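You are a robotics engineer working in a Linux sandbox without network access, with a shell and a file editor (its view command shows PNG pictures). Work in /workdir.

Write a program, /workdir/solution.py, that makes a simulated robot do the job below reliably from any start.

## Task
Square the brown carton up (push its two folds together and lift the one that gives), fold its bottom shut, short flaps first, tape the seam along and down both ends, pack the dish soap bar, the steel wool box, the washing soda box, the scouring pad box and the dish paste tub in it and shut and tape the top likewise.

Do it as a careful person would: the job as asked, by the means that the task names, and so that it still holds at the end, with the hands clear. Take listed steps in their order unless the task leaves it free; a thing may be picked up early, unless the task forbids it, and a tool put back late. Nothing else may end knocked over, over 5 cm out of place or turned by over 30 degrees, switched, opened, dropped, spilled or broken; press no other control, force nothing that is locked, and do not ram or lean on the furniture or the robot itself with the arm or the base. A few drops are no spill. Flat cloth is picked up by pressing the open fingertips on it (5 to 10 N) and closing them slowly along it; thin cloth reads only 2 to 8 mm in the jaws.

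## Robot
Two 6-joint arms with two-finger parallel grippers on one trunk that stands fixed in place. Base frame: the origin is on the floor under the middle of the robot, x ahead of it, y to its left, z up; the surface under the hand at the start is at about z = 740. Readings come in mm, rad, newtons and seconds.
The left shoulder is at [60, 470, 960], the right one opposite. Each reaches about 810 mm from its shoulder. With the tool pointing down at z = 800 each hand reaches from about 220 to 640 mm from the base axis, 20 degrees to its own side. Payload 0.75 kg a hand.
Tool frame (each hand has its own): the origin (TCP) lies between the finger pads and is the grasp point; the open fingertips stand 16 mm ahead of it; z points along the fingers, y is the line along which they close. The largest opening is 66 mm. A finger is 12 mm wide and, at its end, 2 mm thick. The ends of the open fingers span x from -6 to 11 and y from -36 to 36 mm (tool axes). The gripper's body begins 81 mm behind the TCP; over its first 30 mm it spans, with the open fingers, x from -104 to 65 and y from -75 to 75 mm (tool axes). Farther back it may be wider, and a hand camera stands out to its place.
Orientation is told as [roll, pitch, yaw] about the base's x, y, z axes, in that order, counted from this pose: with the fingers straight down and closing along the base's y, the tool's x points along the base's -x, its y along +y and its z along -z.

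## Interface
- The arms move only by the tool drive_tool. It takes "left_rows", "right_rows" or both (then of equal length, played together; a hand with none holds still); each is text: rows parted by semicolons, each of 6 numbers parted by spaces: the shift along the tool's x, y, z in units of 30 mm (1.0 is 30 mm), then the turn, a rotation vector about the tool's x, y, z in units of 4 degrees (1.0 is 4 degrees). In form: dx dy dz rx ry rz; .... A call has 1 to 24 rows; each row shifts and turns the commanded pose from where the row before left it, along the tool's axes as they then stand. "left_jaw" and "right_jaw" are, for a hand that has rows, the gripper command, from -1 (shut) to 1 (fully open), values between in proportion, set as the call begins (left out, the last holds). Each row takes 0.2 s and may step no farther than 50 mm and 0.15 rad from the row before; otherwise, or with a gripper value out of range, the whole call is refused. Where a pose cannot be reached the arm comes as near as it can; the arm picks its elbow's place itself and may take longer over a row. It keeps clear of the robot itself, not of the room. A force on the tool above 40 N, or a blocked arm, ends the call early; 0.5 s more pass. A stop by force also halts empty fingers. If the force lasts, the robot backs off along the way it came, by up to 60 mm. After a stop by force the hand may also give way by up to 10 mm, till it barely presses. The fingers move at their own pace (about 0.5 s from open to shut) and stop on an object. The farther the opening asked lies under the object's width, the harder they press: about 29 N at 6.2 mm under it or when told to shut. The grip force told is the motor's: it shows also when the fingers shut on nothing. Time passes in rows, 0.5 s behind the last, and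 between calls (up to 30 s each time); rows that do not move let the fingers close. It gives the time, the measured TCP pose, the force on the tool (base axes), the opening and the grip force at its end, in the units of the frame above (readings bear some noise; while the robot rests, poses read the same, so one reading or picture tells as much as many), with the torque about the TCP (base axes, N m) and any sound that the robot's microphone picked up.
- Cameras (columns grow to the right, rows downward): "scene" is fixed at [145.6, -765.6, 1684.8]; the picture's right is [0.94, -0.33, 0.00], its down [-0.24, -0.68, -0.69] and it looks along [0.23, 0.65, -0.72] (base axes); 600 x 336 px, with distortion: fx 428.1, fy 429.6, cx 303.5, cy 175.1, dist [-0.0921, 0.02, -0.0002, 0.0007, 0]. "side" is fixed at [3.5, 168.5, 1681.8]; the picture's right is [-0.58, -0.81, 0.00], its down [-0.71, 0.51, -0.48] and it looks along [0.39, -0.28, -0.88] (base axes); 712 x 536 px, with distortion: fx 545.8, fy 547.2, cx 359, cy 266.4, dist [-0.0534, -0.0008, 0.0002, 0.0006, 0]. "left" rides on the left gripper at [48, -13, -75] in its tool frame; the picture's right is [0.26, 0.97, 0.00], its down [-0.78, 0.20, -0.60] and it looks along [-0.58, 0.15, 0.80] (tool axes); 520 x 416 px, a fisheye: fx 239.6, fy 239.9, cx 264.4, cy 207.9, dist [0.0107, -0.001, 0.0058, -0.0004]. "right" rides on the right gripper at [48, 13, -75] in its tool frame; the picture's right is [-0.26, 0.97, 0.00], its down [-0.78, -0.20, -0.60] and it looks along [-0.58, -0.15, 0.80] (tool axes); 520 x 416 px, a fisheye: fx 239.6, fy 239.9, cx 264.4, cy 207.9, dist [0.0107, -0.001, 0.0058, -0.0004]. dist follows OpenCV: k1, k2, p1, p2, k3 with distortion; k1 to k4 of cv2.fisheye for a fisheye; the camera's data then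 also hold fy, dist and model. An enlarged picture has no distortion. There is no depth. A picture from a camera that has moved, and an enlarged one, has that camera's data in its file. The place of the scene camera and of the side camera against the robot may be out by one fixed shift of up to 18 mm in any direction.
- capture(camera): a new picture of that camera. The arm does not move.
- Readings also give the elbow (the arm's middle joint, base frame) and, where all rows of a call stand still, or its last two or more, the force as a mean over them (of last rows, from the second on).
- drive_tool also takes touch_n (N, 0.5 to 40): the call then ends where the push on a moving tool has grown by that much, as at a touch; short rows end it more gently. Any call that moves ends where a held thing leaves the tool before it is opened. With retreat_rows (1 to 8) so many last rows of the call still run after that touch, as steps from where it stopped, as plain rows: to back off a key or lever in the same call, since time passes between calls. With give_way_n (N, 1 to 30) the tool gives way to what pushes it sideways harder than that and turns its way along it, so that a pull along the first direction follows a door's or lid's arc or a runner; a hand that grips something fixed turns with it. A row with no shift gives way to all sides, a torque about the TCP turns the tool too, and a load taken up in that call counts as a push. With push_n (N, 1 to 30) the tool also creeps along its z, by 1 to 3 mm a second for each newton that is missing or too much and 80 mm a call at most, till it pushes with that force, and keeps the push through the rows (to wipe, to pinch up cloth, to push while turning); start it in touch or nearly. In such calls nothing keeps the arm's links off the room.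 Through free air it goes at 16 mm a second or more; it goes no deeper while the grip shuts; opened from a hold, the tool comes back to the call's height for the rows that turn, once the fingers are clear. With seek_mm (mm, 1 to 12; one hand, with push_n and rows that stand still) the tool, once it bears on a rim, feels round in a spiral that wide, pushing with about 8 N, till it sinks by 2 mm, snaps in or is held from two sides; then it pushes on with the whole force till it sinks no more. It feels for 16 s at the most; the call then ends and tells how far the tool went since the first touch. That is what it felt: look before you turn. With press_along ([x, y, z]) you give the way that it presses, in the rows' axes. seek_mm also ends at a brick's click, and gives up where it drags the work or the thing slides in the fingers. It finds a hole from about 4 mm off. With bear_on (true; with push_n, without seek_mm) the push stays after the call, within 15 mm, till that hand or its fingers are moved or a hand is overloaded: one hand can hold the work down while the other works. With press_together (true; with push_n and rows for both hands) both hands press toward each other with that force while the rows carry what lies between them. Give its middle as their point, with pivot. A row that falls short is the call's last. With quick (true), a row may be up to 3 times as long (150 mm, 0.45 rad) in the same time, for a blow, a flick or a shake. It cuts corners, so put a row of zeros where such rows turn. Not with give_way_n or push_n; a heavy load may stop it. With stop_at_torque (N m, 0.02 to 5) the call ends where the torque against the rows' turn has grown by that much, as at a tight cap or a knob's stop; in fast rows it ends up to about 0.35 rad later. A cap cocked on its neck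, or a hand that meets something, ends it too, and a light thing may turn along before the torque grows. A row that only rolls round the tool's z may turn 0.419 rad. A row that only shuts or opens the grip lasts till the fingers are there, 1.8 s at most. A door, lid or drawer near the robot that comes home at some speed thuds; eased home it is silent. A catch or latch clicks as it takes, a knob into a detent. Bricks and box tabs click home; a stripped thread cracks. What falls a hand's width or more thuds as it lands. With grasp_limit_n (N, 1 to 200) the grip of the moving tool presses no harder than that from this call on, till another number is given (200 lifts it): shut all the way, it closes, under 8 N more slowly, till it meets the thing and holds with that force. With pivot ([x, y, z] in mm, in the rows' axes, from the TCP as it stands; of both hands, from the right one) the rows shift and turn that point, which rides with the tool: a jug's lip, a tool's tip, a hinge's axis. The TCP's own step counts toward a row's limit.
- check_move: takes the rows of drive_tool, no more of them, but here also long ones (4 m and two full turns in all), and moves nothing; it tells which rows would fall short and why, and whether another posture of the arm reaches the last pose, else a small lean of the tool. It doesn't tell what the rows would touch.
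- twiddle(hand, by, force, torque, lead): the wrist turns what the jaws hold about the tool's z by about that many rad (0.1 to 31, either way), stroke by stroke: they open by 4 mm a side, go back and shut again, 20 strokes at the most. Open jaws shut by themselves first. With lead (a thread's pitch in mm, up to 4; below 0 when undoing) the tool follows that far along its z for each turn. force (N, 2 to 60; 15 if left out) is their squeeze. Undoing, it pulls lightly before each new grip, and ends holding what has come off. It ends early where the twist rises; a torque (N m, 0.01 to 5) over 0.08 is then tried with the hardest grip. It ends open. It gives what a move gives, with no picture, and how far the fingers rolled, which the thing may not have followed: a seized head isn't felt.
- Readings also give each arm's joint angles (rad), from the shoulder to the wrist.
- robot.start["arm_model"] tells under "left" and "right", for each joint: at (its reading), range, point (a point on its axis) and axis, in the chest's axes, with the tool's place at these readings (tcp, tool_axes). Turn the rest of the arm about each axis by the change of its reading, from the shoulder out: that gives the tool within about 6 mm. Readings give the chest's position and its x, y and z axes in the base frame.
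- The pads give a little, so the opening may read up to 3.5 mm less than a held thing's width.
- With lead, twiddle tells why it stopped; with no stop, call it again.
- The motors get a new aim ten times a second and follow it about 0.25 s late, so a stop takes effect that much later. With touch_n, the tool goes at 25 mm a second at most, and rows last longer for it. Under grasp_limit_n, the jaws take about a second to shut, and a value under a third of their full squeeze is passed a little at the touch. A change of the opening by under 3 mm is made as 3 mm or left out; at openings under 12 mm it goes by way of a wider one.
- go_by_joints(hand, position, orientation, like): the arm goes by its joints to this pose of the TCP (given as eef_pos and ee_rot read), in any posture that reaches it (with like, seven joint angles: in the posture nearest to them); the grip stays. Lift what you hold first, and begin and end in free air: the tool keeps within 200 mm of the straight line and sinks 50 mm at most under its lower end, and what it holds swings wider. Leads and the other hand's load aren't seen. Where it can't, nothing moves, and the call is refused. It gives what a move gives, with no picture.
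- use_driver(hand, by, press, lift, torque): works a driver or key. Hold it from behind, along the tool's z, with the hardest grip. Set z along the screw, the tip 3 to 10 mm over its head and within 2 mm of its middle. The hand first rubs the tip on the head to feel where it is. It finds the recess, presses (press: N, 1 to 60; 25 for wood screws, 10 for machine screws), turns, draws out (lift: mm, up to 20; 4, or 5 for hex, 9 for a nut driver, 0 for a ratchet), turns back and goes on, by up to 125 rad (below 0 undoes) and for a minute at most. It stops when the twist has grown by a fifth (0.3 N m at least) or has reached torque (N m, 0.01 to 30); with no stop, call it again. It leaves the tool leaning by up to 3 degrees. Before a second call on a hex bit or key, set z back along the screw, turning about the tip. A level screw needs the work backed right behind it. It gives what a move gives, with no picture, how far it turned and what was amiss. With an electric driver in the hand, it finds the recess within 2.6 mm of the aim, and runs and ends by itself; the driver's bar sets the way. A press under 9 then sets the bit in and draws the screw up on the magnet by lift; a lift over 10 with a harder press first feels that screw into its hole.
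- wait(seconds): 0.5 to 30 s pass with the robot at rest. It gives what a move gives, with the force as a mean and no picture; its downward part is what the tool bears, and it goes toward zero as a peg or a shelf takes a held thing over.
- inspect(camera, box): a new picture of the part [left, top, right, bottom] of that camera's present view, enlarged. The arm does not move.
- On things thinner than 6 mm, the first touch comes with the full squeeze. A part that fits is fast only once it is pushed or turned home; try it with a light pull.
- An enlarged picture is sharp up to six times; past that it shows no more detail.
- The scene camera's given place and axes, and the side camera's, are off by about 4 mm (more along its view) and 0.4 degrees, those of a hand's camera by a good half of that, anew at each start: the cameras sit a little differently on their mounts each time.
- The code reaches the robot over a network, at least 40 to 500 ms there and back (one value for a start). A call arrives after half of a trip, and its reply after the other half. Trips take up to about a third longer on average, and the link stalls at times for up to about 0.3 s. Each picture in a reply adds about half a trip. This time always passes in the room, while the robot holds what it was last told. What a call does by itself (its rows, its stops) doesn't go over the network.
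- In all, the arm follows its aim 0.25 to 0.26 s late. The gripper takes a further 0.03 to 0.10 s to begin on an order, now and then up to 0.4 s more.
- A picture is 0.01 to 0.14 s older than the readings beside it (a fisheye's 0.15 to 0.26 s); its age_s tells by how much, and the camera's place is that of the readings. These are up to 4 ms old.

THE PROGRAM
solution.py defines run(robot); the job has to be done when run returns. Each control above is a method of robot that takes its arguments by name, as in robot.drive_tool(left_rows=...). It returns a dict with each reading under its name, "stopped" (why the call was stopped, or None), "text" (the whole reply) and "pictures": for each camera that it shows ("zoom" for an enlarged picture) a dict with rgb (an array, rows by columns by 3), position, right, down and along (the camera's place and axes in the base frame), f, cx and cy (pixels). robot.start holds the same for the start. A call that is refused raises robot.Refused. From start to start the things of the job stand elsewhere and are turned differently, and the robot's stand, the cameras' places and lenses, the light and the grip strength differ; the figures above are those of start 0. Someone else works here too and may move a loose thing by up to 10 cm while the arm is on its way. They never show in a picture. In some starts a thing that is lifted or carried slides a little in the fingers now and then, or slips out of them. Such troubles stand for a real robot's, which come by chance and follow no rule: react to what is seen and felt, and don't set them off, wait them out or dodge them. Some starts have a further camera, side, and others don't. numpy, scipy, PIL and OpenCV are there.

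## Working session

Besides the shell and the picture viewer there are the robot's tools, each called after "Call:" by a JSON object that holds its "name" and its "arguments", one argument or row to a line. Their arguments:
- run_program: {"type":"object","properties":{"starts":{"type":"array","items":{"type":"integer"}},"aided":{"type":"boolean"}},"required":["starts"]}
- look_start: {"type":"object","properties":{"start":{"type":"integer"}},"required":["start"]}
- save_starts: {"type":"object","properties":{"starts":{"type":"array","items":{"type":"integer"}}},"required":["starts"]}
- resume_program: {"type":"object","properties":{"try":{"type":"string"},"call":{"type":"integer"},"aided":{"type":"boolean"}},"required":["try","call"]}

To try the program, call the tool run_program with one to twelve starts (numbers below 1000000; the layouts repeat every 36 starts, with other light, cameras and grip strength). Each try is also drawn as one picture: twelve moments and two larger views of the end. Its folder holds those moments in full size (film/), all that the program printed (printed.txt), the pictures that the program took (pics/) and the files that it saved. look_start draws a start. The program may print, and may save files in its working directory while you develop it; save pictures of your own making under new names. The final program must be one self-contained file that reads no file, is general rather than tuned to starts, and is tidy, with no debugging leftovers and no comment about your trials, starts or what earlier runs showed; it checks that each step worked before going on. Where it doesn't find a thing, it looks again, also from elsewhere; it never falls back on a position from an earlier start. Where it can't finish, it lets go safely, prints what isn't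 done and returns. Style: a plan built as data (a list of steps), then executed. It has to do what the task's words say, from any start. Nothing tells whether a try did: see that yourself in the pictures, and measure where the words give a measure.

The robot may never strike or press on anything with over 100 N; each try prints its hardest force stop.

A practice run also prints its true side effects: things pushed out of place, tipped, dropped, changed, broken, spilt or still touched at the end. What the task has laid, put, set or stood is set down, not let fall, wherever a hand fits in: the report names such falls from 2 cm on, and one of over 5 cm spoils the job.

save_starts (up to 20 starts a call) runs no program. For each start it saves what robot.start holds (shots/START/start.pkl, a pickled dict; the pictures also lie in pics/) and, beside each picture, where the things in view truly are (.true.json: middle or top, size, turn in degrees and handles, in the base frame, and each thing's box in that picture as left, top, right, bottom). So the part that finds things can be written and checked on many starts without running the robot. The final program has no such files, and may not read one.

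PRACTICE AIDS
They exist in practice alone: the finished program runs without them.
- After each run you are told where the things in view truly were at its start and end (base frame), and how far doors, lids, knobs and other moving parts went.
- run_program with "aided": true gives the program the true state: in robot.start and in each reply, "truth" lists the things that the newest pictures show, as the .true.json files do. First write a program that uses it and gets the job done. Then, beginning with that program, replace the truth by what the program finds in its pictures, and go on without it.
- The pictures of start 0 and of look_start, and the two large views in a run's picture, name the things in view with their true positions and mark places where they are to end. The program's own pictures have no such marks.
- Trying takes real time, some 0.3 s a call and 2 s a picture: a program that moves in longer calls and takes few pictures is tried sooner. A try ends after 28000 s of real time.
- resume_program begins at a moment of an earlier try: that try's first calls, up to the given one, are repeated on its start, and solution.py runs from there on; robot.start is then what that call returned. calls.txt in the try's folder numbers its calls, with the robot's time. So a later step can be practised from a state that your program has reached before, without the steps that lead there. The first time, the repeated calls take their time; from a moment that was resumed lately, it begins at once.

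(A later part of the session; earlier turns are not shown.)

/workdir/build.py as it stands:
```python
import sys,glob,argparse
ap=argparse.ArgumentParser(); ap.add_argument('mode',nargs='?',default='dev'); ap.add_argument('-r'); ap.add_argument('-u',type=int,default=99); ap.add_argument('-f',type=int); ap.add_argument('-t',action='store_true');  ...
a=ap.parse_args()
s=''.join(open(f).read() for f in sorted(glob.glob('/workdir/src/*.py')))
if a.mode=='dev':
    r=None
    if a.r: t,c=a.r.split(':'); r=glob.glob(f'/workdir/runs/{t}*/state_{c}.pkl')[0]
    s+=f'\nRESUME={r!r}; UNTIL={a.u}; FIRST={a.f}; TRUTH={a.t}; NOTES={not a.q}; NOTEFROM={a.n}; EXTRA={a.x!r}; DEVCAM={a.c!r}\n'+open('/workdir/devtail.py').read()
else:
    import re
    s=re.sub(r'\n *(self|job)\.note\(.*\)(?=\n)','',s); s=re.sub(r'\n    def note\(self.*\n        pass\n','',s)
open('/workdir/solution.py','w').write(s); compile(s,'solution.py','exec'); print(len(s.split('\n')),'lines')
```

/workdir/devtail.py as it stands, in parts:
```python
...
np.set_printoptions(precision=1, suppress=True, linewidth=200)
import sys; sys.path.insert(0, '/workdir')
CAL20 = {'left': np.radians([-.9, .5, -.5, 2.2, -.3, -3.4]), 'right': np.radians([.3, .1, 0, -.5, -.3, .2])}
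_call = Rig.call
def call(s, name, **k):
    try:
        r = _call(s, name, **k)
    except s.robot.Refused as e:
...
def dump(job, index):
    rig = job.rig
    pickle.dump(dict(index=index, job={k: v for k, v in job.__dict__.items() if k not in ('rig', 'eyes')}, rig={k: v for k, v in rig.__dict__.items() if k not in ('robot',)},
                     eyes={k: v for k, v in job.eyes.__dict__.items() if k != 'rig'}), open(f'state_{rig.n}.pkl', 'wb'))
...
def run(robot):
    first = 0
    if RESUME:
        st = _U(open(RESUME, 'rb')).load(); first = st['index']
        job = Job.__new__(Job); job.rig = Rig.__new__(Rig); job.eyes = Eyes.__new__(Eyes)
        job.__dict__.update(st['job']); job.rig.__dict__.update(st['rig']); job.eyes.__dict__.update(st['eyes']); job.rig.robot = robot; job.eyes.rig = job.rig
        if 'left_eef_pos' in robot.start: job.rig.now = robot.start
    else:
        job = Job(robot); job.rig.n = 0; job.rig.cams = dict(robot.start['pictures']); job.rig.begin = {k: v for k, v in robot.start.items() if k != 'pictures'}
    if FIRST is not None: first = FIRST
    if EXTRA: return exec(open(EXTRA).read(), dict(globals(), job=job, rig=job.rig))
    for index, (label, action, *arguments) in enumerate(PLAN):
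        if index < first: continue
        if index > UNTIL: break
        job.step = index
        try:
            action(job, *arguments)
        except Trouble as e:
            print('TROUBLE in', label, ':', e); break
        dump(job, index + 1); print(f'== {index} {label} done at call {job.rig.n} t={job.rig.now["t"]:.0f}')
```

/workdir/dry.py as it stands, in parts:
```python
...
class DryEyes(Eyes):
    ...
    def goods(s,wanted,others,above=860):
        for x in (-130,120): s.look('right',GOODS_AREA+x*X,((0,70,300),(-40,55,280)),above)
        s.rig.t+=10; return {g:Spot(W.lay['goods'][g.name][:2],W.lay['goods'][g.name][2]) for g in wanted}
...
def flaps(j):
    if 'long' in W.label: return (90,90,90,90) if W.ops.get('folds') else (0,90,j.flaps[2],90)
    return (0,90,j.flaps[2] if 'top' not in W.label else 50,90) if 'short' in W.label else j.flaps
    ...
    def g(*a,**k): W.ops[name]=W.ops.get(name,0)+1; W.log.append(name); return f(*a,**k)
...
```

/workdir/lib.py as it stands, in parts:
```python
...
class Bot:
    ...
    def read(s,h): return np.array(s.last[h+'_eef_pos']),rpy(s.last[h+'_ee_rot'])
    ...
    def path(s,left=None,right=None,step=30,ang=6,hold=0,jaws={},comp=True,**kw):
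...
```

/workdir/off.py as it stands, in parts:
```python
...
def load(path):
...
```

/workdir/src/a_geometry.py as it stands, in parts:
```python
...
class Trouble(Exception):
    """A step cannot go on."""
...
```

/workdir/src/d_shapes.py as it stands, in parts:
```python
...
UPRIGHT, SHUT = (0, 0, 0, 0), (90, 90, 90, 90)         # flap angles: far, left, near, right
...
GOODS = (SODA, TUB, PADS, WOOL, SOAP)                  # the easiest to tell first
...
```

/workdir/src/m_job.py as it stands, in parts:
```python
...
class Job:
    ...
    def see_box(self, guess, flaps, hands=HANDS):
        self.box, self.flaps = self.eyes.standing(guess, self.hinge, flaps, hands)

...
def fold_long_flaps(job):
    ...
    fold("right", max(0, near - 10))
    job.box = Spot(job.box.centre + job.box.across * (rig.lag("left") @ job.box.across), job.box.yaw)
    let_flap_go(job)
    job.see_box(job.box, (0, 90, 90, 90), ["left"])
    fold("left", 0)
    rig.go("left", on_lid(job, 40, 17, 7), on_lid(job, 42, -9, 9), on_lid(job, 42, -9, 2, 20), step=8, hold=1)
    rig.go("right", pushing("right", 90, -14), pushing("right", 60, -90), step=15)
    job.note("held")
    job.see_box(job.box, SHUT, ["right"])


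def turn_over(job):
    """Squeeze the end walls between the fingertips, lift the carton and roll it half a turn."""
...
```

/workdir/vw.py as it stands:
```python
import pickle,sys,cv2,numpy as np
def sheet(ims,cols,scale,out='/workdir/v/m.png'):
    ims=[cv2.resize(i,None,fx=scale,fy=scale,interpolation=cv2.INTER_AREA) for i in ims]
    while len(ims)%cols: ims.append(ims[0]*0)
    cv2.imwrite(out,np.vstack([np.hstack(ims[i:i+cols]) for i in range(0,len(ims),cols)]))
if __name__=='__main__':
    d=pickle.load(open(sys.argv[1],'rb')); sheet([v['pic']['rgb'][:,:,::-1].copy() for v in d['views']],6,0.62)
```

```bash
cd /workdir && nproc && python3 - <<'E'
s=open('devtail.py').read()
s=s.replace("import sys; sys.path.insert(0, '/workdir')\n","""import sys; sys.path.insert(0, '/workdir')
import builtins
def print(*a, loud=False, **k):
    with open('log.txt', 'a') as f: builtins.print(*a, file=f, **k)
    if loud: builtins.print(*a, **k)
""")
s=s.replace("        if 'left_eef_pos' in robot.start: job.rig.now = robot.start\n","""        job.goods = {next(g for g in GOODS if g.name == k.name): v for k, v in job.goods.items()}
        if 'left_eef_pos' in robot.start: job.rig.now = robot.start
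""")
s=s.replace("print('TROUBLE in', label, ':', e); break","print('TROUBLE in', index, label, ':', e, loud=True); break\n        except Exception:\n            print(traceback.format_exc(), loud=True); break")
open('devtail.py','w').write(s)
E
cat off.py; time python3 dry.py -i 2>&1 | cut -c1-220
```

```text
2
import pickle,glob,time,sys
for f in sorted(glob.glob('/workdir/src/*.py')): exec(compile(open(f).read(),f,'exec'))
np.set_printoptions(precision=1,suppress=True,linewidth=190)
from vw import sheet
def load(path):
    d=pickle.load(open(path,'rb')); arms={h:Arm(h,d['start']) for h in HANDS}; V=[]
    class Fake(Rig):
        def __init__(s): s.arms=arms
    rig=Fake()
    for v in d['views']:
        rig.now=v['now']; w=View(arms[v['hand']],rig.angles(v['hand']),v['pic']); w.tag=v['tag']; w.way=v.get('way'); w.tc=w.table_colour(); V.append(w)
    for h in HANDS:
        t=np.median([w.tc[0] for w in V if w.arm.name==h and w.tc],axis=0)
        for w in V:
            if w.arm.name==h: w.balance(t,w.tc[1] if w.tc else 180)
    return d,arms,V
def draw(view,things,base=None):
    im=cv2.resize(view.lens['rgb'][:,:,::-1] if base is None else base,None,fx=2,fy=2,interpolation=cv2.INTER_CUBIC)
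    for bodies,col in things:
        pairs,shares,out=outline(bodies,view.eye,6); P=view.project(between(corners_of(bodies),pairs,shares))
        for p in P: cv2.circle(im,tuple(np.int32(np.clip(p*2+.5,-99,9999)*8)),8,(255,0,255),-1,cv2.LINE_AA,3)
        m,_=match(view,bodies,col,3)
        for p in m[2]: cv2.circle(im,tuple(np.int32((p*2+.5)*8)),6,(255,0,0),-1,cv2.LINE_AA,3)
    return im
0 t=978 ready=[-11 -21],62 6:slide_g box7=[330  30],145 box12=[330  10],90 17:drag 18:take_fa 24:slide_g
1 t=974 2:drag_gu 2:drag ready=[-60 -15],62 box7=[380  30],145 box12=[380  22],90 16:drag 17:drag 24:slide_g
2 t=924 ready=[0 0],62 box7=[330  42],145 box12=[330  31],90 18:take_fa
3 t=919 ready=[0 0],62 box7=[380  30],145 box12=[380  10],90 17:drag
4 t=928 ready=[0 0],62 box7=[330  30],145 box12=[330  10],90 18:take_fa
5 t=993 2:drag_gu ready=[-31 -60],62 6:slide_g box7=[430  30],145 box12=[430   0],165 12:take_fa 17:drag 18:take_fa 24:slide_g
6 t=921 ready=[0 0],62 box7=[380  30],145 box12=[380  10],90 16:drag
7 t=926 ready=[0 0],62 box7=[330  30],145 box12=[330  10],90 18:take_fa
8 t=999 2:drag_gu 2:drag ready=[-48 -12],62 box7=[380  42],145 box12=[380   3],165 12:take_fa 16:drag 18:take_fa 24:slide_g
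9 t=944 ready=[0 0],62 box7=[330  30],145 box12=[330  10],90 17:drag 18:take_fa
10 t=1008 2:drag_gu 2:drag ready=[-52 -29],62 box7=[380  66],145 box12=[380  36],165 12:take_fa 16:drag 17:drag 18:take_fa 24:slide_g
11 t=963 2:drag_gu ready=[-16 -31],62 6:slide_g box7=[380  30],145 box12=[380  10],90 17:drag 24:slide_g
12 t=956 2:drag_gu 2:drag ready=[-44 -11],62 box7=[380  30],145 box12=[380  10],90 17:drag 24:slide_g
13 t=991 2:drag_gu 2:drag ready=[-60 -15],62 box7=[380  30],145 box12=[380   3],165 12:take_fa 17:drag 18:take_fa 24:slide_g
14 t=984 2:drag_gu 2:drag ready=[-60 -19],62 box7=[330  42],145 box12=[330  40],90 17:drag 18:take_fa 24:slide_g
15 t=992 2:drag_gu 2:drag ready=[-76 -19],62 box7=[380  72],145 box12=[380  27],165 12:take_fa 17:drag 18:take_fa 24:slide_g
16 t=980 2:drag_gu 2:drag ready=[-16 -12],62 box7=[330  30],145 box12=[330  10],90 16:drag 18:take_fa 24:slide_g
17 t=916 ready=[0 0],62 box7=[380  30],145 box12=[380  10],90 17:drag
18 t=973 2:drag_gu 2:drag ready=[-20  -9],62 box7=[380  30],145 box12=[380  10],90 16:drag 17:drag 24:slide_g
19 t=929 ready=[0 0],62 box7=[330  30],145 box12=[330  10],90 18:take_fa
20 t=902 ready=[0 0],62 box7=[380  30],145 box12=[380  10],90
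21 t=959 2:drag_gu 2:drag ready=[-16  -8],62 box7=[330  30],145 box12=[330  10],90 18:take_fa 24:slide_g
22 t=915 ready=[0 0],62 box7=[380  30],145 box12=[380  10],90 17:drag
23 t=923 ready=[0 0],62 box7=[330  30],145 box12=[330  10],90 18:take_fa
24 t=994 2:drag_gu 2:drag ready=[  0 -84],62 box7=[330  96],145 box12=[330  69],165 12:take_fa 16:drag 18:take_fa 24:slide_g
25 t=998 2:drag_gu 2:drag ready=[  0 -32],62 box7=[330  30],145 box12=[330  31],90 15:drag 17:drag 18:take_fa 24:slide_g
26 t=921 ready=[0 0],62 box7=[330  30],145 box12=[330  10],90 18:take_fa
27 t=933 ready=[-11 -21],62 6:slide_g box7=[380  30],145 box12=[380  10],90 24:slide_g
28 t=942 ready=[0 0],62 box7=[380  30],145 box12=[380  10],90 16:drag 17:drag
29 t=918 ready=[0 0],62 box7=[380  30],145 box12=[380  10],90 17:drag
30 t=919 ready=[0 0],62 box7=[330  30],145 box12=[330  10],90 18:take_fa
31 t=980 2:drag_gu 2:drag ready=[ -8 -30],62 box7=[330  30],145 box12=[330  10],90 15:drag 18:take_fa 24:slide_g
32 t=958 2:drag_gu 2:drag ready=[-32  -8],62 box7=[380  30],145 box12=[380  10],90 16:drag 24:slide_g
33 t=1013 2:drag_gu 2:drag ready=[-40 -10],62 box7=[380  93],145 box12=[380  54],165 12:take_fa 14:drag 17:drag 18:take_fa 24:slide_g
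34 t=1010 2:drag_gu 2:drag ready=[-68 -17],62 box7=[380  30],145 box12=[380  12],165 12:take_fa 16:drag 17:drag 18:take_fa 24:slide_g
35 t=953 2:drag_gu 2:drag ready=[-20  -5],62 box7=[380  30],145 box12=[380  10],90 17:drag 24:slide_g
1 l dq n=1 24:-78 m60
1 l q4 n=8 0:-8 16:-6 24:-4 21:-4 m60,m61,m62
1 r far n=1 24:-23 m62,m63
1 r q4 n=2 9:-3 4:-0 m61,m62
1 r room1 n=1 24:-9 m62,m63
2 l far n=4 32:-0 1:-0 34:-0 35:-0 n20,n22
2 l q4 n=1 24:-4 n22,n23
3 b hands n=36 21:-13 31:-13 6:-13 12:-13 m114,m115,m117
3 l far n=3 4:-2 9:-2 19:-2 m114
3 r far n=1 24:-25 m109,m110,m117,m118
4 l far n=8 5:-18 1:-18 13:-18 18:-18 m146,m147,m149
4 l near n=1 24:-20 m140,m142
5 b hands n=36 2:-12 5:-12 14:-12 8:-12 m181,m184
5 r far n=1 33:-0 m184
6 r cam-goods n=2 5:-9 29:-1 n73,n74
6 r far n=2 5:-15 11:-2 n71,n73,n74
6 r rail-box n=6 18:-6 12:-6 13:-5 15:-4 n74,n76
6 r room1 n=1 5:-11 n71,n73,n74
7 b hands n=36 12:-14 17:-14 35:-14 2:-14 m235,m236,m266
7 l far n=18 5:-48 1:-5 3:-5 6:-5 m222,m224,m226,m264,m266,m279
8 b hands n=8 21:-23 16:-21 25:-21 31:-21 n141,n82,n84
8 r far n=2 15:-1 16:-0 n141
8 r rail-box n=2 18:-5 12:-5 n141,n82,n84,n86
9 b hands n=36 7:-27 9:-27 0:-27 30:-27 n168,n171,n177
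9 l far n=1 5:-17 n177,n184,n185
9 r far n=3 5:-10 33:-5 24:-2 n168,n171
10 r rail-box n=2 12:-6 18:-6 n208,n92,n93
11 r far n=5 33:-29 5:-16 15:-14 10:-10 m60
12 l far n=1 5:-7 m222,m224
13 r bigcam-box n=36 8:-6 14:-3 13:-3 15:-3 o54,o56,o79,o81,o84,o86,o89
13 r dq n=3 29:-96 22:-42 33:-2 o52,o59,o93
13 r far n=22 33:-29 1:-27 14:-23 24:-18 o75,o76,o79,o92,o93
13 r near n=1 4:-12 g34,o52
13 r q4 n=2 29:-10 22:-5 o52,o54,o59
13 r rail-box n=1 1:-6 o52,o54,o56,o59
13 r room5 n=1 29:-1 o54,o56
14 r bigcam-box n=36 24:-3 2:-3 25:-3 34:-3 o54,o56,o79,o81,o86,o89
14 r body-box n=1 31:-4 o52,o54,o56,o59
14 r cam-box n=1 31:-4 o52,o54,o56,o59
14 r far n=21 33:-33 24:-21 5:-21 10:-19 o75,o76,o79,o92,o93
14 r q4 n=1 33:-11 n22,n23,n24
14 r rail-box n=2 31:-6 1:-2 o52,o54,o56,o59
15 r bigcam-box n=36 1:-0 33:-0 10:-0 5:-0 o79,o81
15 r far n=21 33:-33 24:-21 5:-21 10:-19 o75,o76,o79,o92,o93
15 r q4 n=1 31:-9 n23,n24
15 r rail-box n=1 34:-5 o52,o54,o56,o59
16 r dq n=3 8:-81 10:-69 28:-68 n23,n24
16 r far n=22 33:-32 24:-20 5:-19 10:-17 o75,o76,o79,o92,o93
16 r q4 n=6 8:-11 10:-11 28:-11 1:-7 n22,n23,n24
17 r dq n=1 33:-0 o93
17 r far n=25 33:-47 24:-35 5:-33 10:-33 o75,o76,o79,o81,o92,o93
19 b hands n=36 3:-0 11:-0 12:-0 17:-0 m201
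20 b hands n=36 2:-14 24:-14 25:-14 0:-14 m235,m236,m266
20 l far n=1 5:-26 m264,m266
21 b hands n=14 0:-24 24:-23 14:-22 21:-22 n141,n82,n84,n86
21 r far n=2 15:-1 16:-0 n141
21 r rail-box n=3 18:-5 12:-3 10:-0 n141,n84,n86
22 b hands n=36 0:-26 25:-26 30:-26 9:-26 n168,n171,n177
22 r q4 n=15 30:-1 0:-1 4:-1 26:-1 n168
23 r rail-box n=3 18:-5 12:-3 10:-0 n208,n92,n93
24 r far n=18 34:-36 15:-30 5:-28 1:-28 n74,n76
24 r rail-box n=1 24:-6 n106,n73,n74,n92,n93
24 r room1 n=13 13:-29 1:-29 5:-29 34:-29 n74,n76
real	3m48.612s
user	7m18.088s
sys	0m1.058s
```

```bash
cd /workdir && python3 - <<'E'
import pickle,numpy as np
E=pickle.load(open('edges.pkl','rb')); L=pickle.load(open('layouts.pkl','rb'))
for l in range(36):
    g=L[l]['goods']; print(l,E[l],'flat',np.int32(L[l]['flat']),'hub',np.int32(L[l]['hub']),round(L[l]['gunyaw']),' '.join(f"{k.split()[1][:4]}{np.int32(v).tolist()}" for k,v in g.items()).replace(', ',','))
E
```

```text
0 (220, 325) flat [373  41 115] hub [611 143] 90 soap[293,-170,-79] wool[377,-204,-86] soda[455,-193,77] pad[543,-201,-87] past[634,-155,177]
1 (270, 325) flat [436 108 118] hub [693 101] 90 soap[341,-135,-166] wool[439,-156,-87] soda[533,-126,-156] pad[630,-206,-91] past[729,-230,85]
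2 (220, 325) flat [438 118  99] hub [608 104] 90 soap[295,-149,-92] wool[367,-133,-97] soda[455,-132,-64] pad[537,-155,-91] past[642,-218,102]
3 (270, 225) flat [441   0  90] hub [647  35] 90 soap[347,-230,-94] wool[425,-255,-92] soda[506,-255,-89] pad[596,-247,72] past[713,-333,21]
4 (220, 175) flat [358 -61 113] hub [638 -51] 90 soap[287,-303,-93] wool[367,-307,-88] soda[455,-281,-94] pad[537,-305,-91] past[617,-327,61]
5 (320, 225) flat [444 -11  88] hub [718  30] 90 soap[378,-247,-82] wool[464,-244,-96] soda[544,-248,-97] pad[633,-245,-101] past[723,-293,-69]
6 (270, 275) flat [436  16  81] hub [650  55] 90 soap[324,-193,-88] wool[453,-222,88] soda[539,-233,-70] pad[725,-344,-178] past[646,-201,163]
7 (220, 225) flat [406  17 108] hub [630  66] 90 soap[308,-244,-90] wool[384,-243,-99] soda[464,-240,-98] pad[557,-216,-57] past[618,-367,-3]
8 (270, 325) flat [464  86 103] hub [672 116] 90 soap[328,-123,-84] wool[411,-150,-84] soda[534,-158,81] pad[724,-210,122] past[618,-151,-69]
9 (220, 175) flat [382 -44  82] hub [640 -35] 90 soap[300,-273,-92] wool[392,-272,-70] soda[615,-294,95] pad[541,-250,-98] past[689,-299,-2]
10 (270, 325) flat [384 123  98] hub [662 152] 90 soap[320,-115,85] wool[407,-114,84] soda[475,-113,-90] pad[629,-116,-62] past[674,-222,-164]
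11 (270, 225) flat [477   4  98] hub [699  13] 90 soap[335,-228,-75] wool[430,-227,-89] soda[501,-244,-93] pad[583,-211,-82] past[722,-247,-78]
12 (270, 275) flat [413  65  81] hub [652 137] 90 soap[334,-181,-87] wool[425,-174,-78] soda[506,-178,-106] pad[596,-193,-105] past[690,-268,-3]
13 (270, 375) flat [477  84  94] hub [684 119] 90 soap[339,-129,-63] wool[432,-148,-88] soda[502,-155,86] pad[579,-131,84] past[671,-181,50]
14 (220, 375) flat [392 101  56] hub [668 146] 90 soap[304,-124,-89] wool[396,-147,-91] soda[469,-135,-75] pad[584,-113,-124] past[697,-209,-80]
15 (270, 325) flat [462 111 102] hub [688 143] 89 soap[302,-247,-91] wool[395,-116,-85] soda[503,-111,-88] pad[579,-131,-95] past[665,-203,176]
16 (220, 275) flat [388  70 104] hub [626 137] 90 soap[294,-199,-95] wool[365,-161,-89] soda[458,-165,-79] pad[614,-173,-87] past[629,-341,-95]
17 (270, 225) flat [441   0  90] hub [643  25] 90 soap[337,-246,-16] wool[502,-214,159] soda[674,-329,170] pad[587,-255,-91] past[706,-243,-161]
18 (270, 325) flat [461  61  84] hub [627 137] 90 soap[308,-223,85] wool[427,-152,-95] soda[515,-157,-99] pad[658,-135,28] past[698,-248,-108]
19 (220, 175) flat [421 -21  72] hub [664 -42] 90 soap[300,-280,-88] wool[378,-301,-90] soda[452,-291,-92] pad[531,-293,-91] past[631,-305,160]
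20 (270, 225) flat [441   0  90] hub [635  14] 90 soap[344,-255,-88] wool[425,-255,-92] soda[506,-255,-89] pad[587,-255,-91] past[650,-343,-104]
21 (220, 325) flat [350  61  73] hub [624 134] 90 soap[289,-166,-101] wool[377,-191,87] soda[460,-160,-97] pad[530,-173,-92] past[616,-154,-2]
22 (270, 225) flat [457  24  80] hub [650  -3] 90 soap[331,-239,-134] wool[426,-202,-106] soda[507,-212,-96] pad[587,-255,-91] past[686,-267,128]
23 (220, 225) flat [403  22  81] hub [613  35] 86 soap[297,-224,-100] wool[375,-229,-89] soda[450,-227,-76] pad[595,-237,-81] past[603,-351,-51]
24 (220, 425) flat [314 142  95] hub [592 212] 94 soap[297,-90,-92] wool[373,-79,-95] soda[460,-71,-87] pad[595,-99,-114] past[596,-249,-94]
25 (220, 325) flat [421  98  82] hub [609 156] 90 soap[298,-137,-76] wool[694,-255,-24] soda[416,-150,-61] pad[560,-133,-94] past[647,-142,173]
26 (220, 275) flat [391  50  90] hub [596  57] 90 soap[294,-205,-88] wool[375,-205,-92] soda[456,-205,-89] pad[537,-205,-91] past[656,-283,-178]
27 (270, 225) flat [467   8  96] hub [659  71] 90 soap[315,-224,101] wool[414,-238,-116] soda[521,-219,24] pad[661,-220,3] past[636,-380,19]
28 (270, 225) flat [442   0  63] hub [685 -42] 90 soap[324,-230,-88] wool[454,-249,-102] soda[560,-241,-87] pad[652,-341,-84] past[733,-289,-179]
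29 (270, 225) flat [449  -2 117] hub [674  19] 90 soap[330,-236,-141] wool[425,-255,-92] soda[509,-222,-113] pad[593,-255,-88] past[716,-270,28]
30 (220, 275) flat [391  50  90] hub [614  54] 90 soap[294,-205,-88] wool[623,-295,-3] soda[383,-213,-13] pad[482,-204,-92] past[621,-195,-90]
31 (220, 325) flat [383  90  72] hub [617 154] 90 soap[509,-145,90] wool[688,-237,91] soda[363,-148,155] pad[599,-246,-36] past[610,-133,-156]
32 (270, 225) flat [453  37  88] hub [689  53] 90 soap[329,-247,-96] wool[413,-175,-85] soda[503,-219,-88] pad[710,-228,3] past[613,-216,-34]
33 (270, 325) flat [412 129  83] hub [669 104] 90 soap[324,-163,-15] wool[427,-92,-101] soda[639,-277,-90] pad[518,-123,8] past[634,-165,-170]
34 (270, 325) flat [414 106  69] hub [703  98] 90 soap[321,-143,108] wool[417,-126,-2] soda[506,-118,-101] pad[588,-123,-86] past[712,-247,-12]
35 (270, 225) flat [459 -11  73] hub [675  51] 90 soap[335,-221,-54] wool[676,-303,164] soda[446,-262,-168] pad[548,-263,13] past[666,-215,20]
```

```bash
cd /workdir && python3 - <<'E'
import pickle
E=pickle.load(open('edges.pkl','rb')); E[5]=(270,225); E[24]=(220,375); pickle.dump(E,open('edges.pkl','wb'))
s=open('src/m_job.py').read()
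s=s.replace('''    job.see_box(job.box, SHUT, ["right"])
''','''    job.see_box(job.box, SHUT, ["right"])
    if min(job.flaps[0], job.flaps[2]) < 72:
        raise Trouble("the long flaps did not go down")
''')
open('src/m_job.py','w').write(s)
E
python3 build.py -n 1
```

```text
1725 lines
```

Call:
{"name": "run_program", "arguments": {
  "starts": [20,26,0,1,24,33],
  "aided": true
}}

```text
start 20: the program ran to its end; ended at 524 s after 269 calls; force stops 9, the hardest at 46 N; side effects: ct soap on the floor; ct soda is still touched; picture: runs/065_start20/film.png
truly, at the start (base frame, mm): brown carton middle [441.0, 70.0, 742.0], turned -90.0 degrees; dish soap bar middle [344.0, -255.0, 755.0], turned -88.0 degrees; brown carton inside top [396.0, 70.0, 813.0], turned -90.0 degrees; steel wool box middle [425.0, -255.0, 760.0], turned -92.0 degrees; washing soda box middle [506.0, -255.0, 758.0], turned -89.0 degrees; scouring pad box middle [587.0, -255.0, 759.0], turned -91.0 degrees; dish paste tub middle [650.0, -343.0, 759.0], turned -104.0 degrees; brown carton left wall middle [441.0, 100.0, 748.0], turned to 2.0 degrees (shut 90.0, open 0.0); brown carton left bottom flap middle [359.0, 100.0, 748.0], turned to 0.0 degrees (shut 90.0, open 0.0); folded blue t-shirt middle [461.0, -424.0, 770.0], turned -89.0 degrees; brown carton front bottom flap middle [355.0, 70.0, 742.0], turned to 0.0 degrees (shut 90.0, open 0.0); folded cream t-shirt middle [467.0, -419.0, 750.0], turned -91.0 degrees; brown carton left top flap middle [523.0, 100.0, 748.0], turned to 0.0 degrees (shut 90.0, open 0.0); brown carton front top flap middle [527.0, 70.0, 742.0], turned to 0.0 degrees (shut 90.0, open 0.0); brown carton back wall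 middle [441.0, -70.0, 751.0], turned to 178.0 degrees (shut 90.0, open 0.0); brown carton back bottom flap middle [355.0, -70.0, 751.0], turned to 0.0 degrees (shut 90.0, open 0.0)
truly, at the end (base frame, mm): brown carton middle [321.0, -171.0, 868.0], turned -61.0 degrees; dish soap bar middle [-208.0, -331.0, 15.0], turned 169.0 degrees; brown carton inside top [402.0, -188.0, 883.0], turned -61.0 degrees; steel wool box middle [426.0, -255.0, 760.0], turned -91.0 degrees; washing soda box middle [464.0, -276.0, 877.0], turned -88.0 degrees; scouring pad box middle [587.0, -255.0, 759.0], turned -91.0 degrees; dish paste tub middle [650.0, -343.0, 759.0], turned -104.0 degrees; brown carton back bottom flap middle [439.0, -183.0, 880.0], turned to 90.3 degrees (shut 90.0, open 0.0); brown carton front bottom flap middle [370.0, -205.0, 883.0], turned to 90.3 degrees (shut 90.0, open 0.0); brown carton right bottom flap middle [414.0, -206.0, 817.0], turned to 90.0 degrees (shut 90.0, open 0.0); brown carton left bottom flap middle [393.0, -175.0, 944.0], turned to 90.0 degrees (shut 90.0, open 0.0); brown carton back wall middle [457.0, -125.0, 868.0], turned to 92.8 degrees (shut 90.0, open 0.0); brown carton right wall middle [402.0, -173.0, 770.0], turned to 87.2 degrees (shut 90.0, open 0.0); brown carton left wall middle [376.0, -124.0, 966.0], turned to 87.2 degrees (shut 90.0, open 0.0); folded blue t-shirt middle [461.0, -424.0, 770.0], turned -89.0 degrees; folded cream t-shirt middle [467.0, -419.0, 750.0], turned -91.0 degrees
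truly, parts that move: brown carton left wall turns from 90 (shut) to 0 (open) degrees: 2 at the start, 2 to 135 on the way, 87.2 at the end; brown carton left bottom flap turns from 90 (shut) to 0 (open) degrees: 0 at the start, 0 to 147.8 on the way, 90 at the end; brown carton front bottom flap turns from 90 (shut) to 0 (open) degrees: 0 at the start, 0 to 90.9 on the way, 90.3 at the end; brown carton left top flap turns from 90 (shut) to 0 (open) degrees: 0 at the start, 0 to 0 on the way, 0 at the end; brown carton front top flap turns from 90 (shut) to 0 (open) degrees: 0 at the start, 0 to 8 on the way, 0.9 at the end; brown carton back wall turns from 90 (shut) to 0 (open) degrees: 178 at the start, 45 to 178 on the way, 92.8 at the end; brown carton back bottom flap turns from 90 (shut) to 0 (open) degrees: 0 at the start, -10.6 to 90.4 on the way, 90.3 at the end; brown carton right bottom flap turns from 90 (shut) to 0 (open) degrees: -0 at the start, -0 to 147.1 on the way, 90 at the end
TROUBLE in 14 pack the washing soda box : the standing carton was not found

start 26: the program ran to its end; ended at 542 s after 278 calls; force stops 8, the hardest at 47 N; side effects: ct soda is still touched; picture: runs/065_start26/film.png
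truly, at the start (base frame, mm): brown carton middle [391.0, 120.0, 742.0], turned -90.0 degrees; dish soap bar middle [294.0, -205.0, 755.0], turned -88.0 degrees; brown carton inside top [346.0, 120.0, 813.0], turned -90.0 degrees; steel wool box middle [375.0, -205.0, 760.0], turned -92.0 degrees; washing soda box middle [456.0, -205.0, 758.0], turned -89.0 degrees; scouring pad box middle [537.0, -205.0, 759.0], turned -91.0 degrees; dish paste tub middle [656.0, -283.0, 759.0], turned -178.0 degrees; brown carton left bottom flap middle [309.0, 150.0, 748.0], turned to 0.0 degrees (shut 90.0, open 0.0); brown carton front bottom flap middle [305.0, 120.0, 742.0], turned to 0.0 degrees (shut 90.0, open 0.0); brown carton right bottom flap middle [309.0, -50.0, 744.0], turned to -0.0 degrees (shut 90.0, open 0.0); brown carton back bottom flap middle [305.0, -20.0, 751.0], turned to 0.0 degrees (shut 90.0, open 0.0); brown carton right wall middle [391.0, -50.0, 744.0], turned to 2.0 degrees (shut 90.0, open 0.0); brown carton left wall middle [391.0, 150.0, 748.0], turned to 2.0 degrees (shut 90.0, open 0.0); brown carton back wall middle [391.0, -20.0, 751.0], turned to 178.0 degrees (shut 90.0, open 0.0); brown carton right top flap middle [473.0, -50.0, 744.0], turned to -0.0 degrees (shut 90.0, open 0.0); brown carton back top flap middle [477.0, -20.0, 751.0], turned to 0.0 degrees (shut 90.0, open 0.0)
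truly, at the end (base frame, mm): brown carton middle [273.0, -136.0, 870.0], turned -47.0 degrees; dish soap bar middle [345.0, -273.0, 755.0], turned 164.0 degrees; brown carton inside top [355.0, -131.0, 887.0], turned -47.0 degrees; steel wool box middle [379.0, -189.0, 760.0], turned -94.0 degrees; washing soda box middle [417.0, -228.0, 879.0], turned -89.0 degrees; scouring pad box middle [537.0, -205.0, 759.0], turned -91.0 degrees; dish paste tub middle [656.0, -283.0, 759.0], turned -178.0 degrees; brown carton back bottom flap middle [390.0, -117.0, 884.0], turned to 90.3 degrees (shut 90.0, open 0.0); brown carton front bottom flap middle [329.0, -156.0, 887.0], turned to 90.1 degrees (shut 90.0, open 0.0); brown carton right bottom flap middle [372.0, -147.0, 821.0], turned to 90.0 degrees (shut 90.0, open 0.0); brown carton left bottom flap middle [343.0, -120.0, 947.0], turned to 90.0 degrees (shut 90.0, open 0.0); brown carton back wall middle [393.0, -57.0, 871.0], turned to 92.8 degrees (shut 90.0, open 0.0); brown carton right wall middle [353.0, -118.0, 773.0], turned to 87.2 degrees (shut 90.0, open 0.0); brown carton left wall middle [313.0, -74.0, 968.0], turned to 87.2 degrees (shut 90.0, open 0.0); folded blue t-shirt middle [420.0, -404.0, 770.0], turned -84.0 degrees; folded cream t-shirt middle [424.0, -392.0, 750.0], turned -88.0 degrees
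truly, parts that move: brown carton left bottom flap turns from 90 (shut) to 0 (open) degrees: 0 at the start, 0 to 147.2 on the way, 90 at the end; brown carton front bottom flap turns from 90 (shut) to 0 (open) degrees: 0 at the start, 0 to 90.7 on the way, 90.1 at the end; brown carton right bottom flap turns from 90 (shut) to 0 (open) degrees: -0 at the start, -0 to 147.5 on the way, 90 at the end; brown carton back bottom flap turns from 90 (shut) to 0 (open) degrees: 0 at the start, -7.3 to 90.4 on the way, 90.3 at the end; brown carton right wall turns from 90 (shut) to 0 (open) degrees: 2 at the start, 2 to 135 on the way, 87.2 at the end; brown carton left wall turns from 90 (shut) to 0 (open) degrees: 2 at the start, 2 to 135 on the way, 87.2 at the end; brown carton back wall turns from 90 (shut) to 0 (open) degrees: 178 at the start, 45 to 178 on the way, 92.8 at the end; brown carton right top flap turns from 90 (shut) to 0 (open) degrees: -0 at the start, -0 to 2.2 on the way, 2.2 at the end
TROUBLE in 14 pack the washing soda box : the standing carton was not found

start 0: the program ran to its end; ended at 610 s after 292 calls; force stops 13, the hardest at 41 N; side effects: ct soda is still touched; ct soap was dropped, not set down; dish soap bar was let fall 17 cm into its place; picture: runs/065_start0/film.png
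truly, at the start (base frame, mm): brown carton middle [344.0, 105.0, 742.0], turned -65.0 degrees; dish soap bar middle [293.0, -170.0, 755.0], turned -79.0 degrees; brown carton inside top [303.0, 86.0, 813.0], turned -65.0 degrees; steel wool box middle [377.0, -204.0, 760.0], turned -86.0 degrees; washing soda box middle [455.0, -193.0, 758.0], turned 77.0 degrees; scouring pad box middle [543.0, -201.0, 759.0], turned -87.0 degrees; dish paste tub middle [634.0, -155.0, 759.0], turned 177.0 degrees; brown carton left wall middle [331.0, 132.0, 748.0], turned to 2.0 degrees (shut 90.0, open 0.0); brown carton left top flap middle [406.0, 166.0, 748.0], turned to 0.0 degrees (shut 90.0, open 0.0); brown carton left bottom flap middle [256.0, 98.0, 748.0], turned to 0.0 degrees (shut 90.0, open 0.0); brown carton front top flap middle [422.0, 141.0, 742.0], turned to 0.0 degrees (shut 90.0, open 0.0); brown carton front bottom flap middle [265.0, 69.0, 742.0], turned to 0.0 degrees (shut 90.0, open 0.0); purple t-shirt middle [487.0, -605.0, 762.0], its own corners (two of the hem, then the upper outer ends) [[454.0, -625.0, 746.0], [435.0, -614.0, 742.0], [507.0, -658.0, 743.0], [416.0, -557.0, 741.0]], the middle of its top edge [530.0, -588.0, 744.0], 25% lying open; brown carton back wall middle [402.0, -22.0, 751.0], turned to 178.0 degrees (shut 90.0, open 0.0); brown carton back top flap middle [480.0, 13.0, 751.0], turned to 0.0 degrees (shut 90.0, open 0.0); brown carton back bottom flap middle [323.0, -58.0, 751.0], turned to 0.0 degrees (shut 90.0, open 0.0)
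truly, at the end (base frame, mm): brown carton middle [243.0, 190.0, 861.0], turned -92.0 degrees; dish soap bar middle [293.0, 27.0, 755.0], turned -177.0 degrees; brown carton inside top [315.0, 187.0, 906.0], turned -92.0 degrees; steel wool box middle [381.0, -203.0, 760.0], turned -86.0 degrees; washing soda box middle [418.0, -218.0, 875.0], turned 77.0 degrees; scouring pad box middle [543.0, -201.0, 759.0], turned -87.0 degrees; dish paste tub middle [634.0, -155.0, 759.0], turned 177.0 degrees; brown carton back bottom flap middle [358.0, 179.0, 933.0], turned to 53.2 degrees (shut 90.0, open 0.0); brown carton left bottom flap middle [316.0, 250.0, 909.0], turned to 88.9 degrees (shut 90.0, open 0.0); brown carton front bottom flap middle [271.0, 189.0, 933.0], turned to 53.2 degrees (shut 90.0, open 0.0); folded blue t-shirt middle [411.0, -374.0, 770.0], turned -89.0 degrees; folded cream t-shirt middle [417.0, -369.0, 750.0], turned -91.0 degrees; brown carton left wall middle [319.0, 286.0, 861.0], turned to 87.3 degrees (shut 90.0, open 0.0); brown carton right bottom flap middle [313.0, 118.0, 909.0], turned to 88.8 degrees (shut 90.0, open 0.0); brown carton back wall middle [386.0, 178.0, 861.0], turned to 92.7 degrees (shut 90.0, open 0.0); brown carton right wall middle [310.0, 82.0, 861.0], turned to 87.3 degrees (shut 90.0, open 0.0)
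truly, parts that move: brown carton left wall turns from 90 (shut) to 0 (open) degrees: 2 at the start, 2 to 135 on the way, 87.3 at the end; brown carton left top flap turns from 90 (shut) to 0 (open) degrees: 0 at the start, -1.3 to 0 on the way, -1.1 at the end; brown carton left bottom flap turns from 90 (shut) to 0 (open) degrees: 0 at the start, 0 to 146.9 on the way, 88.9 at the end; brown carton front top flap turns from 90 (shut) to 0 (open) degrees: 0 at the start, -3 to 2.5 on the way, 2.1 at the end; brown carton front bottom flap turns from 90 (shut) to 0 (open) degrees: 0 at the start, -1.2 to 90.7 on the way, 53.2 at the end; brown carton back wall turns from 90 (shut) to 0 (open) degrees: 178 at the start, 45 to 178 on the way, 92.7 at the end; brown carton back top flap turns from 90 (shut) to 0 (open) degrees: 0 at the start, -4.9 to 18.8 on the way, 7.2 at the end; brown carton back bottom flap turns from 90 (shut) to 0 (open) degrees: 0 at the start, -7.8 to 90.9 on the way, 53.2 at the end
TROUBLE in 14 pack the washing soda box : the standing carton was not found

start 1: the program ran to its end; ended at 210 s after 92 calls; force stops 2, the hardest at 43 N; side effects: none; picture: runs/065_start1/film.png
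truly, at the start (base frame, mm): dish soap bar middle [341.0, -135.0, 755.0], turned -166.0 degrees; brown carton inside top [363.0, 147.0, 813.0], turned -61.0 degrees; steel wool box middle [439.0, -156.0, 760.0], turned -87.0 degrees; washing soda box middle [533.0, -126.0, 758.0], turned -156.0 degrees; scouring pad box middle [630.0, -206.0, 759.0], turned -91.0 degrees; dish paste tub middle [729.0, -230.0, 759.0], turned 85.0 degrees; brown carton left bottom flap middle [315.0, 156.0, 748.0], turned to 0.0 degrees (shut 90.0, open 0.0); brown carton front bottom flap middle [327.0, 127.0, 742.0], turned to 0.0 degrees (shut 90.0, open 0.0); brown carton left wall middle [388.0, 195.0, 748.0], turned to 2.0 degrees (shut 90.0, open 0.0); brown carton back bottom flap middle [394.0, 5.0, 751.0], turned to 0.0 degrees (shut 90.0, open 0.0); brown carton left top flap middle [460.0, 235.0, 748.0], turned to 0.0 degrees (shut 90.0, open 0.0); brown carton back wall middle [470.0, 47.0, 751.0], turned to 178.0 degrees (shut 90.0, open 0.0); brown carton front top flap middle [478.0, 211.0, 742.0], turned to 0.0 degrees (shut 90.0, open 0.0); brown carton right bottom flap middle [412.0, -20.0, 744.0], turned to -0.0 degrees (shut 90.0, open 0.0); brown carton right wall middle [484.0, 20.0, 744.0], turned to 2.0 degrees (shut 90.0, open 0.0); brown carton back top flap middle [545.0, 88.0, 751.0], turned to 0.0 degrees (shut 90.0, open 0.0)
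truly, at the end (base frame, mm): brown carton middle [434.0, 188.0, 742.0], turned -85.0 degrees; dish soap bar middle [341.0, -135.0, 755.0], turned -166.0 degrees; brown carton inside top [390.0, 184.0, 814.0], turned -85.0 degrees; steel wool box middle [439.0, -156.0, 760.0], turned -87.0 degrees; washing soda box middle [533.0, -126.0, 758.0], turned -156.0 degrees; scouring pad box middle [630.0, -206.0, 759.0], turned -91.0 degrees; dish paste tub middle [729.0, -230.0, 759.0], turned 85.0 degrees; brown carton left bottom flap middle [349.0, 211.0, 748.0], turned to 0.1 degrees (shut 90.0, open 0.0); brown carton left wall middle [431.0, 218.0, 748.0], turned to 2.0 degrees (shut 90.0, open 0.0); brown carton front bottom flap middle [348.0, 181.0, 742.0], turned to 0.0 degrees (shut 90.0, open 0.0); folded blue t-shirt middle [461.0, -324.0, 770.0], turned -89.0 degrees; folded cream t-shirt middle [467.0, -319.0, 750.0], turned -91.0 degrees; brown carton left top flap middle [513.0, 226.0, 748.0], turned to 0.1 degrees (shut 90.0, open 0.0); brown carton front top flap middle [520.0, 196.0, 742.0], turned to -0.0 degrees (shut 90.0, open 0.0); brown carton back bottom flap middle [361.0, 41.0, 750.0], turned to 0.3 degrees (shut 90.0, open 0.0); brown carton right bottom flap middle [367.0, 12.0, 744.0], turned to 0.0 degrees (shut 90.0, open 0.0)
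truly, parts that move: brown carton left bottom flap turns from 90 (shut) to 0 (open) degrees: 0 at the start, 0 to 0.1 on the way, 0.1 at the end; brown carton front bottom flap turns from 90 (shut) to 0 (open) degrees: 0 at the start, 0 to 0.1 on the way, 0 at the end; brown carton left wall turns from 90 (shut) to 0 (open) degrees: 2 at the start, 2 to 2.1 on the way, 2 at the end; brown carton back bottom flap turns from 90 (shut) to 0 (open) degrees: 0 at the start, 0 to 0.3 on the way, 0.3 at the end; brown carton left top flap turns from 90 (shut) to 0 (open) degrees: 0 at the start, 0 to 0.1 on the way, 0.1 at the end; brown carton back wall turns from 90 (shut) to 0 (open) degrees: 178 at the start, 177.9 to 178 on the way, 178 at the end; brown carton front top flap turns from 90 (shut) to 0 (open) degrees: 0 at the start, 0 to 0.1 on the way, -0 at the end; brown carton right bottom flap turns from 90 (shut) to 0 (open) degrees: -0 at the start, -0 to 0.1 on the way, 0 at the end
TROUBLE in 3 square the carton up : the squared carton was not found

start 24: the program ran to its end; ended at 522 s after 264 calls; force stops 4, the hardest at 54 N; side effects: none; picture: runs/065_start24/film.png
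truly, at the start (base frame, mm): brown carton middle [308.0, 212.0, 742.0], turned -85.0 degrees; dish soap bar middle [297.0, -90.0, 755.0], turned -92.0 degrees; brown carton inside top [264.0, 208.0, 813.0], turned -85.0 degrees; steel wool box middle [373.0, -79.0, 760.0], turned -95.0 degrees; washing soda box middle [460.0, -71.0, 758.0], turned -87.0 degrees; scouring pad box middle [595.0, -99.0, 759.0], turned -114.0 degrees; dish paste tub middle [596.0, -249.0, 759.0], turned -94.0 degrees; brown carton left top flap middle [388.0, 250.0, 748.0], turned to 0.0 degrees (shut 90.0, open 0.0); brown carton front top flap middle [394.0, 220.0, 742.0], turned to 0.0 degrees (shut 90.0, open 0.0); brown carton left wall middle [306.0, 242.0, 748.0], turned to 2.0 degrees (shut 90.0, open 0.0); brown carton back top flap middle [407.0, 81.0, 751.0], turned to 0.0 degrees (shut 90.0, open 0.0); brown carton left bottom flap middle [223.0, 234.0, 748.0], turned to 0.0 degrees (shut 90.0, open 0.0); brown carton back wall middle [321.0, 73.0, 751.0], turned to 178.0 degrees (shut 90.0, open 0.0); brown carton front bottom flap middle [222.0, 204.0, 742.0], turned to 0.0 degrees (shut 90.0, open 0.0); red tape gun middle [600.0, 167.0, 769.0], turned 94.0 degrees; brown carton right bottom flap middle [242.0, 35.0, 744.0], turned to -0.0 degrees (shut 90.0, open 0.0)
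truly, at the end (base frame, mm): brown carton middle [212.0, 101.0, 857.0], turned -89.0 degrees; dish soap bar middle [297.0, -90.0, 755.0], turned -92.0 degrees; brown carton inside top [282.0, 101.0, 904.0], turned -89.0 degrees; steel wool box middle [373.0, -79.0, 760.0], turned -95.0 degrees; washing soda box middle [460.0, -71.0, 758.0], turned -87.0 degrees; scouring pad box middle [585.0, -101.0, 759.0], turned -104.0 degrees; dish paste tub middle [596.0, -249.0, 759.0], turned -94.0 degrees; brown carton left bottom flap middle [281.0, 167.0, 907.0], turned to 89.0 degrees (shut 90.0, open 0.0); brown carton back bottom flap middle [325.0, 101.0, 932.0], turned to 53.7 degrees (shut 90.0, open 0.0); brown carton left wall middle [283.0, 203.0, 859.0], turned to 89.4 degrees (shut 90.0, open 0.0); brown carton front bottom flap middle [238.0, 101.0, 930.0], turned to 53.1 degrees (shut 90.0, open 0.0); brown carton back wall middle [356.0, 101.0, 861.0], turned to 90.6 degrees (shut 90.0, open 0.0); brown carton right bottom flap middle [283.0, 35.0, 907.0], turned to 88.9 degrees (shut 90.0, open 0.0); brown carton left top flap middle [285.0, 202.0, 777.0], turned to 1.4 degrees (shut 90.0, open 0.0); brown carton right wall middle [285.0, -1.0, 859.0], turned to 89.4 degrees (shut 90.0, open 0.0); folded blue t-shirt middle [411.0, -274.0, 770.0], turned -89.0 degrees
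truly, parts that move: brown carton left top flap turns from 90 (shut) to 0 (open) degrees: 0 at the start, 0 to 1.4 on the way, 1.4 at the end; brown carton front top flap turns from 90 (shut) to 0 (open) degrees: 0 at the start, -1.3 to 5 on the way, 5 at the end; brown carton left wall turns from 90 (shut) to 0 (open) degrees: 2 at the start, 2 to 135 on the way, 89.4 at the end; brown carton back top flap turns from 90 (shut) to 0 (open) degrees: 0 at the start, -0.4 to 13.4 on the way, -0.3 at the end; brown carton left bottom flap turns from 90 (shut) to 0 (open) degrees: 0 at the start, -0.1 to 147.4 on the way, 89 at the end; brown carton back wall turns from 90 (shut) to 0 (open) degrees: 178 at the start, 45 to 178 on the way, 90.6 at the end; brown carton front bottom flap turns from 90 (shut) to 0 (open) degrees: 0 at the start, 0 to 90.6 on the way, 53.1 at the end; brown carton right bottom flap turns from 90 (shut) to 0 (open) degrees: -0 at the start, -0 to 147.4 on the way, 88.9 at the end
TROUBLE in 12 place it for packing : the standing carton was not found

start 33: the program ran to its end; ended at 515 s after 237 calls; force stops 3, the hardest at 40 N; side effects: ct box back bottom is still touched; picture: runs/065_start33/film.png
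truly, at the start (base frame, mm): brown carton middle [421.0, 199.0, 742.0], turned -97.0 degrees; dish soap bar middle [324.0, -163.0, 755.0], turned -15.0 degrees; brown carton inside top [377.0, 204.0, 813.0], turned -97.0 degrees; steel wool box middle [427.0, -92.0, 760.0], turned -101.0 degrees; washing soda box middle [639.0, -277.0, 758.0], turned -90.0 degrees; scouring pad box middle [518.0, -123.0, 759.0], turned 8.0 degrees; dish paste tub middle [634.0, -165.0, 759.0], turned -170.0 degrees; brown carton left bottom flap middle [343.0, 239.0, 748.0], turned to 0.0 degrees (shut 90.0, open 0.0); brown carton front bottom flap middle [336.0, 209.0, 742.0], turned to 0.0 degrees (shut 90.0, open 0.0); brown carton left wall middle [425.0, 229.0, 748.0], turned to 2.0 degrees (shut 90.0, open 0.0); brown carton back bottom flap middle [319.0, 70.0, 751.0], turned to 0.0 degrees (shut 90.0, open 0.0); brown carton left top flap middle [507.0, 219.0, 748.0], turned to 0.0 degrees (shut 90.0, open 0.0); brown carton back wall middle [405.0, 60.0, 751.0], turned to 178.0 degrees (shut 90.0, open 0.0); brown carton front top flap middle [507.0, 189.0, 742.0], turned to 0.0 degrees (shut 90.0, open 0.0); brown carton right wall middle [401.0, 30.0, 744.0], turned to 2.0 degrees (shut 90.0, open 0.0); purple t-shirt middle [537.0, -555.0, 762.0], its own corners (two of the hem, then the upper outer ends) [[504.0, -575.0, 746.0], [485.0, -564.0, 742.0], [557.0, -608.0, 743.0], [466.0, -507.0, 741.0]], the middle of its top edge [580.0, -538.0, 744.0], 25% lying open
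truly, at the end (base frame, mm): brown carton middle [407.0, 239.0, 959.0], turned -75.0 degrees; dish soap bar middle [324.0, -163.0, 755.0], turned -15.0 degrees; brown carton inside top [378.0, 265.0, 1034.0], turned -75.0 degrees; steel wool box middle [422.0, -119.0, 760.0], turned -102.0 degrees; washing soda box middle [639.0, -277.0, 758.0], turned -90.0 degrees; scouring pad box middle [511.0, -122.0, 759.0], turned 10.0 degrees; dish paste tub middle [634.0, -165.0, 759.0], turned -170.0 degrees; brown carton back bottom flap middle [372.0, 277.0, 1071.0], turned to 77.1 degrees (shut 90.0, open 0.0); brown carton right bottom flap middle [391.0, 205.0, 1062.0], turned to 89.3 degrees (shut 90.0, open 0.0); brown carton front bottom flap middle [363.0, 248.0, 1004.0], turned to 86.1 degrees (shut 90.0, open 0.0); brown carton left bottom flap middle [360.0, 322.0, 1008.0], turned to 89.5 degrees (shut 90.0, open 0.0); brown carton back wall middle [435.0, 300.0, 1086.0], turned to 91.1 degrees (shut 90.0, open 0.0); brown carton right wall middle [444.0, 179.0, 1063.0], turned to 88.9 degrees (shut 90.0, open 0.0); brown carton left wall middle [397.0, 360.0, 982.0], turned to 88.9 degrees (shut 90.0, open 0.0); brown carton back top flap middle [517.0, 311.0, 1061.0], turned to 1.2 degrees (shut 90.0, open 0.0); brown carton right top flap middle [523.0, 189.0, 1040.0], turned to 0.1 degrees (shut 90.0, open 0.0)
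truly, parts that move: brown carton left bottom flap turns from 90 (shut) to 0 (open) degrees: 0 at the start, 0 to 147.5 on the way, 89.5 at the end; brown carton front bottom flap turns from 90 (shut) to 0 (open) degrees: 0 at the start, 0 to 90.8 on the way, 86.1 at the end; brown carton left wall turns from 90 (shut) to 0 (open) degrees: 2 at the start, 2 to 135 on the way, 88.9 at the end; brown carton back bottom flap turns from 90 (shut) to 0 (open) degrees: 0 at the start, -9.9 to 90.4 on the way, 77.1 at the end; brown carton left top flap turns from 90 (shut) to 0 (open) degrees: 0 at the start, 0 to 0 on the way, -0 at the end; brown carton back wall turns from 90 (shut) to 0 (open) degrees: 178 at the start, 45 to 178 on the way, 91.1 at the end; brown carton front top flap turns from 90 (shut) to 0 (open) degrees: 0 at the start, -2 to 2.4 on the way, 0.4 at the end; brown carton right wall turns from 90 (shut) to 0 (open) degrees: 2 at the start, 2 to 135 on the way, 88.9 at the end
TROUBLE in 11 turn the carton over : the standing carton was not found
```

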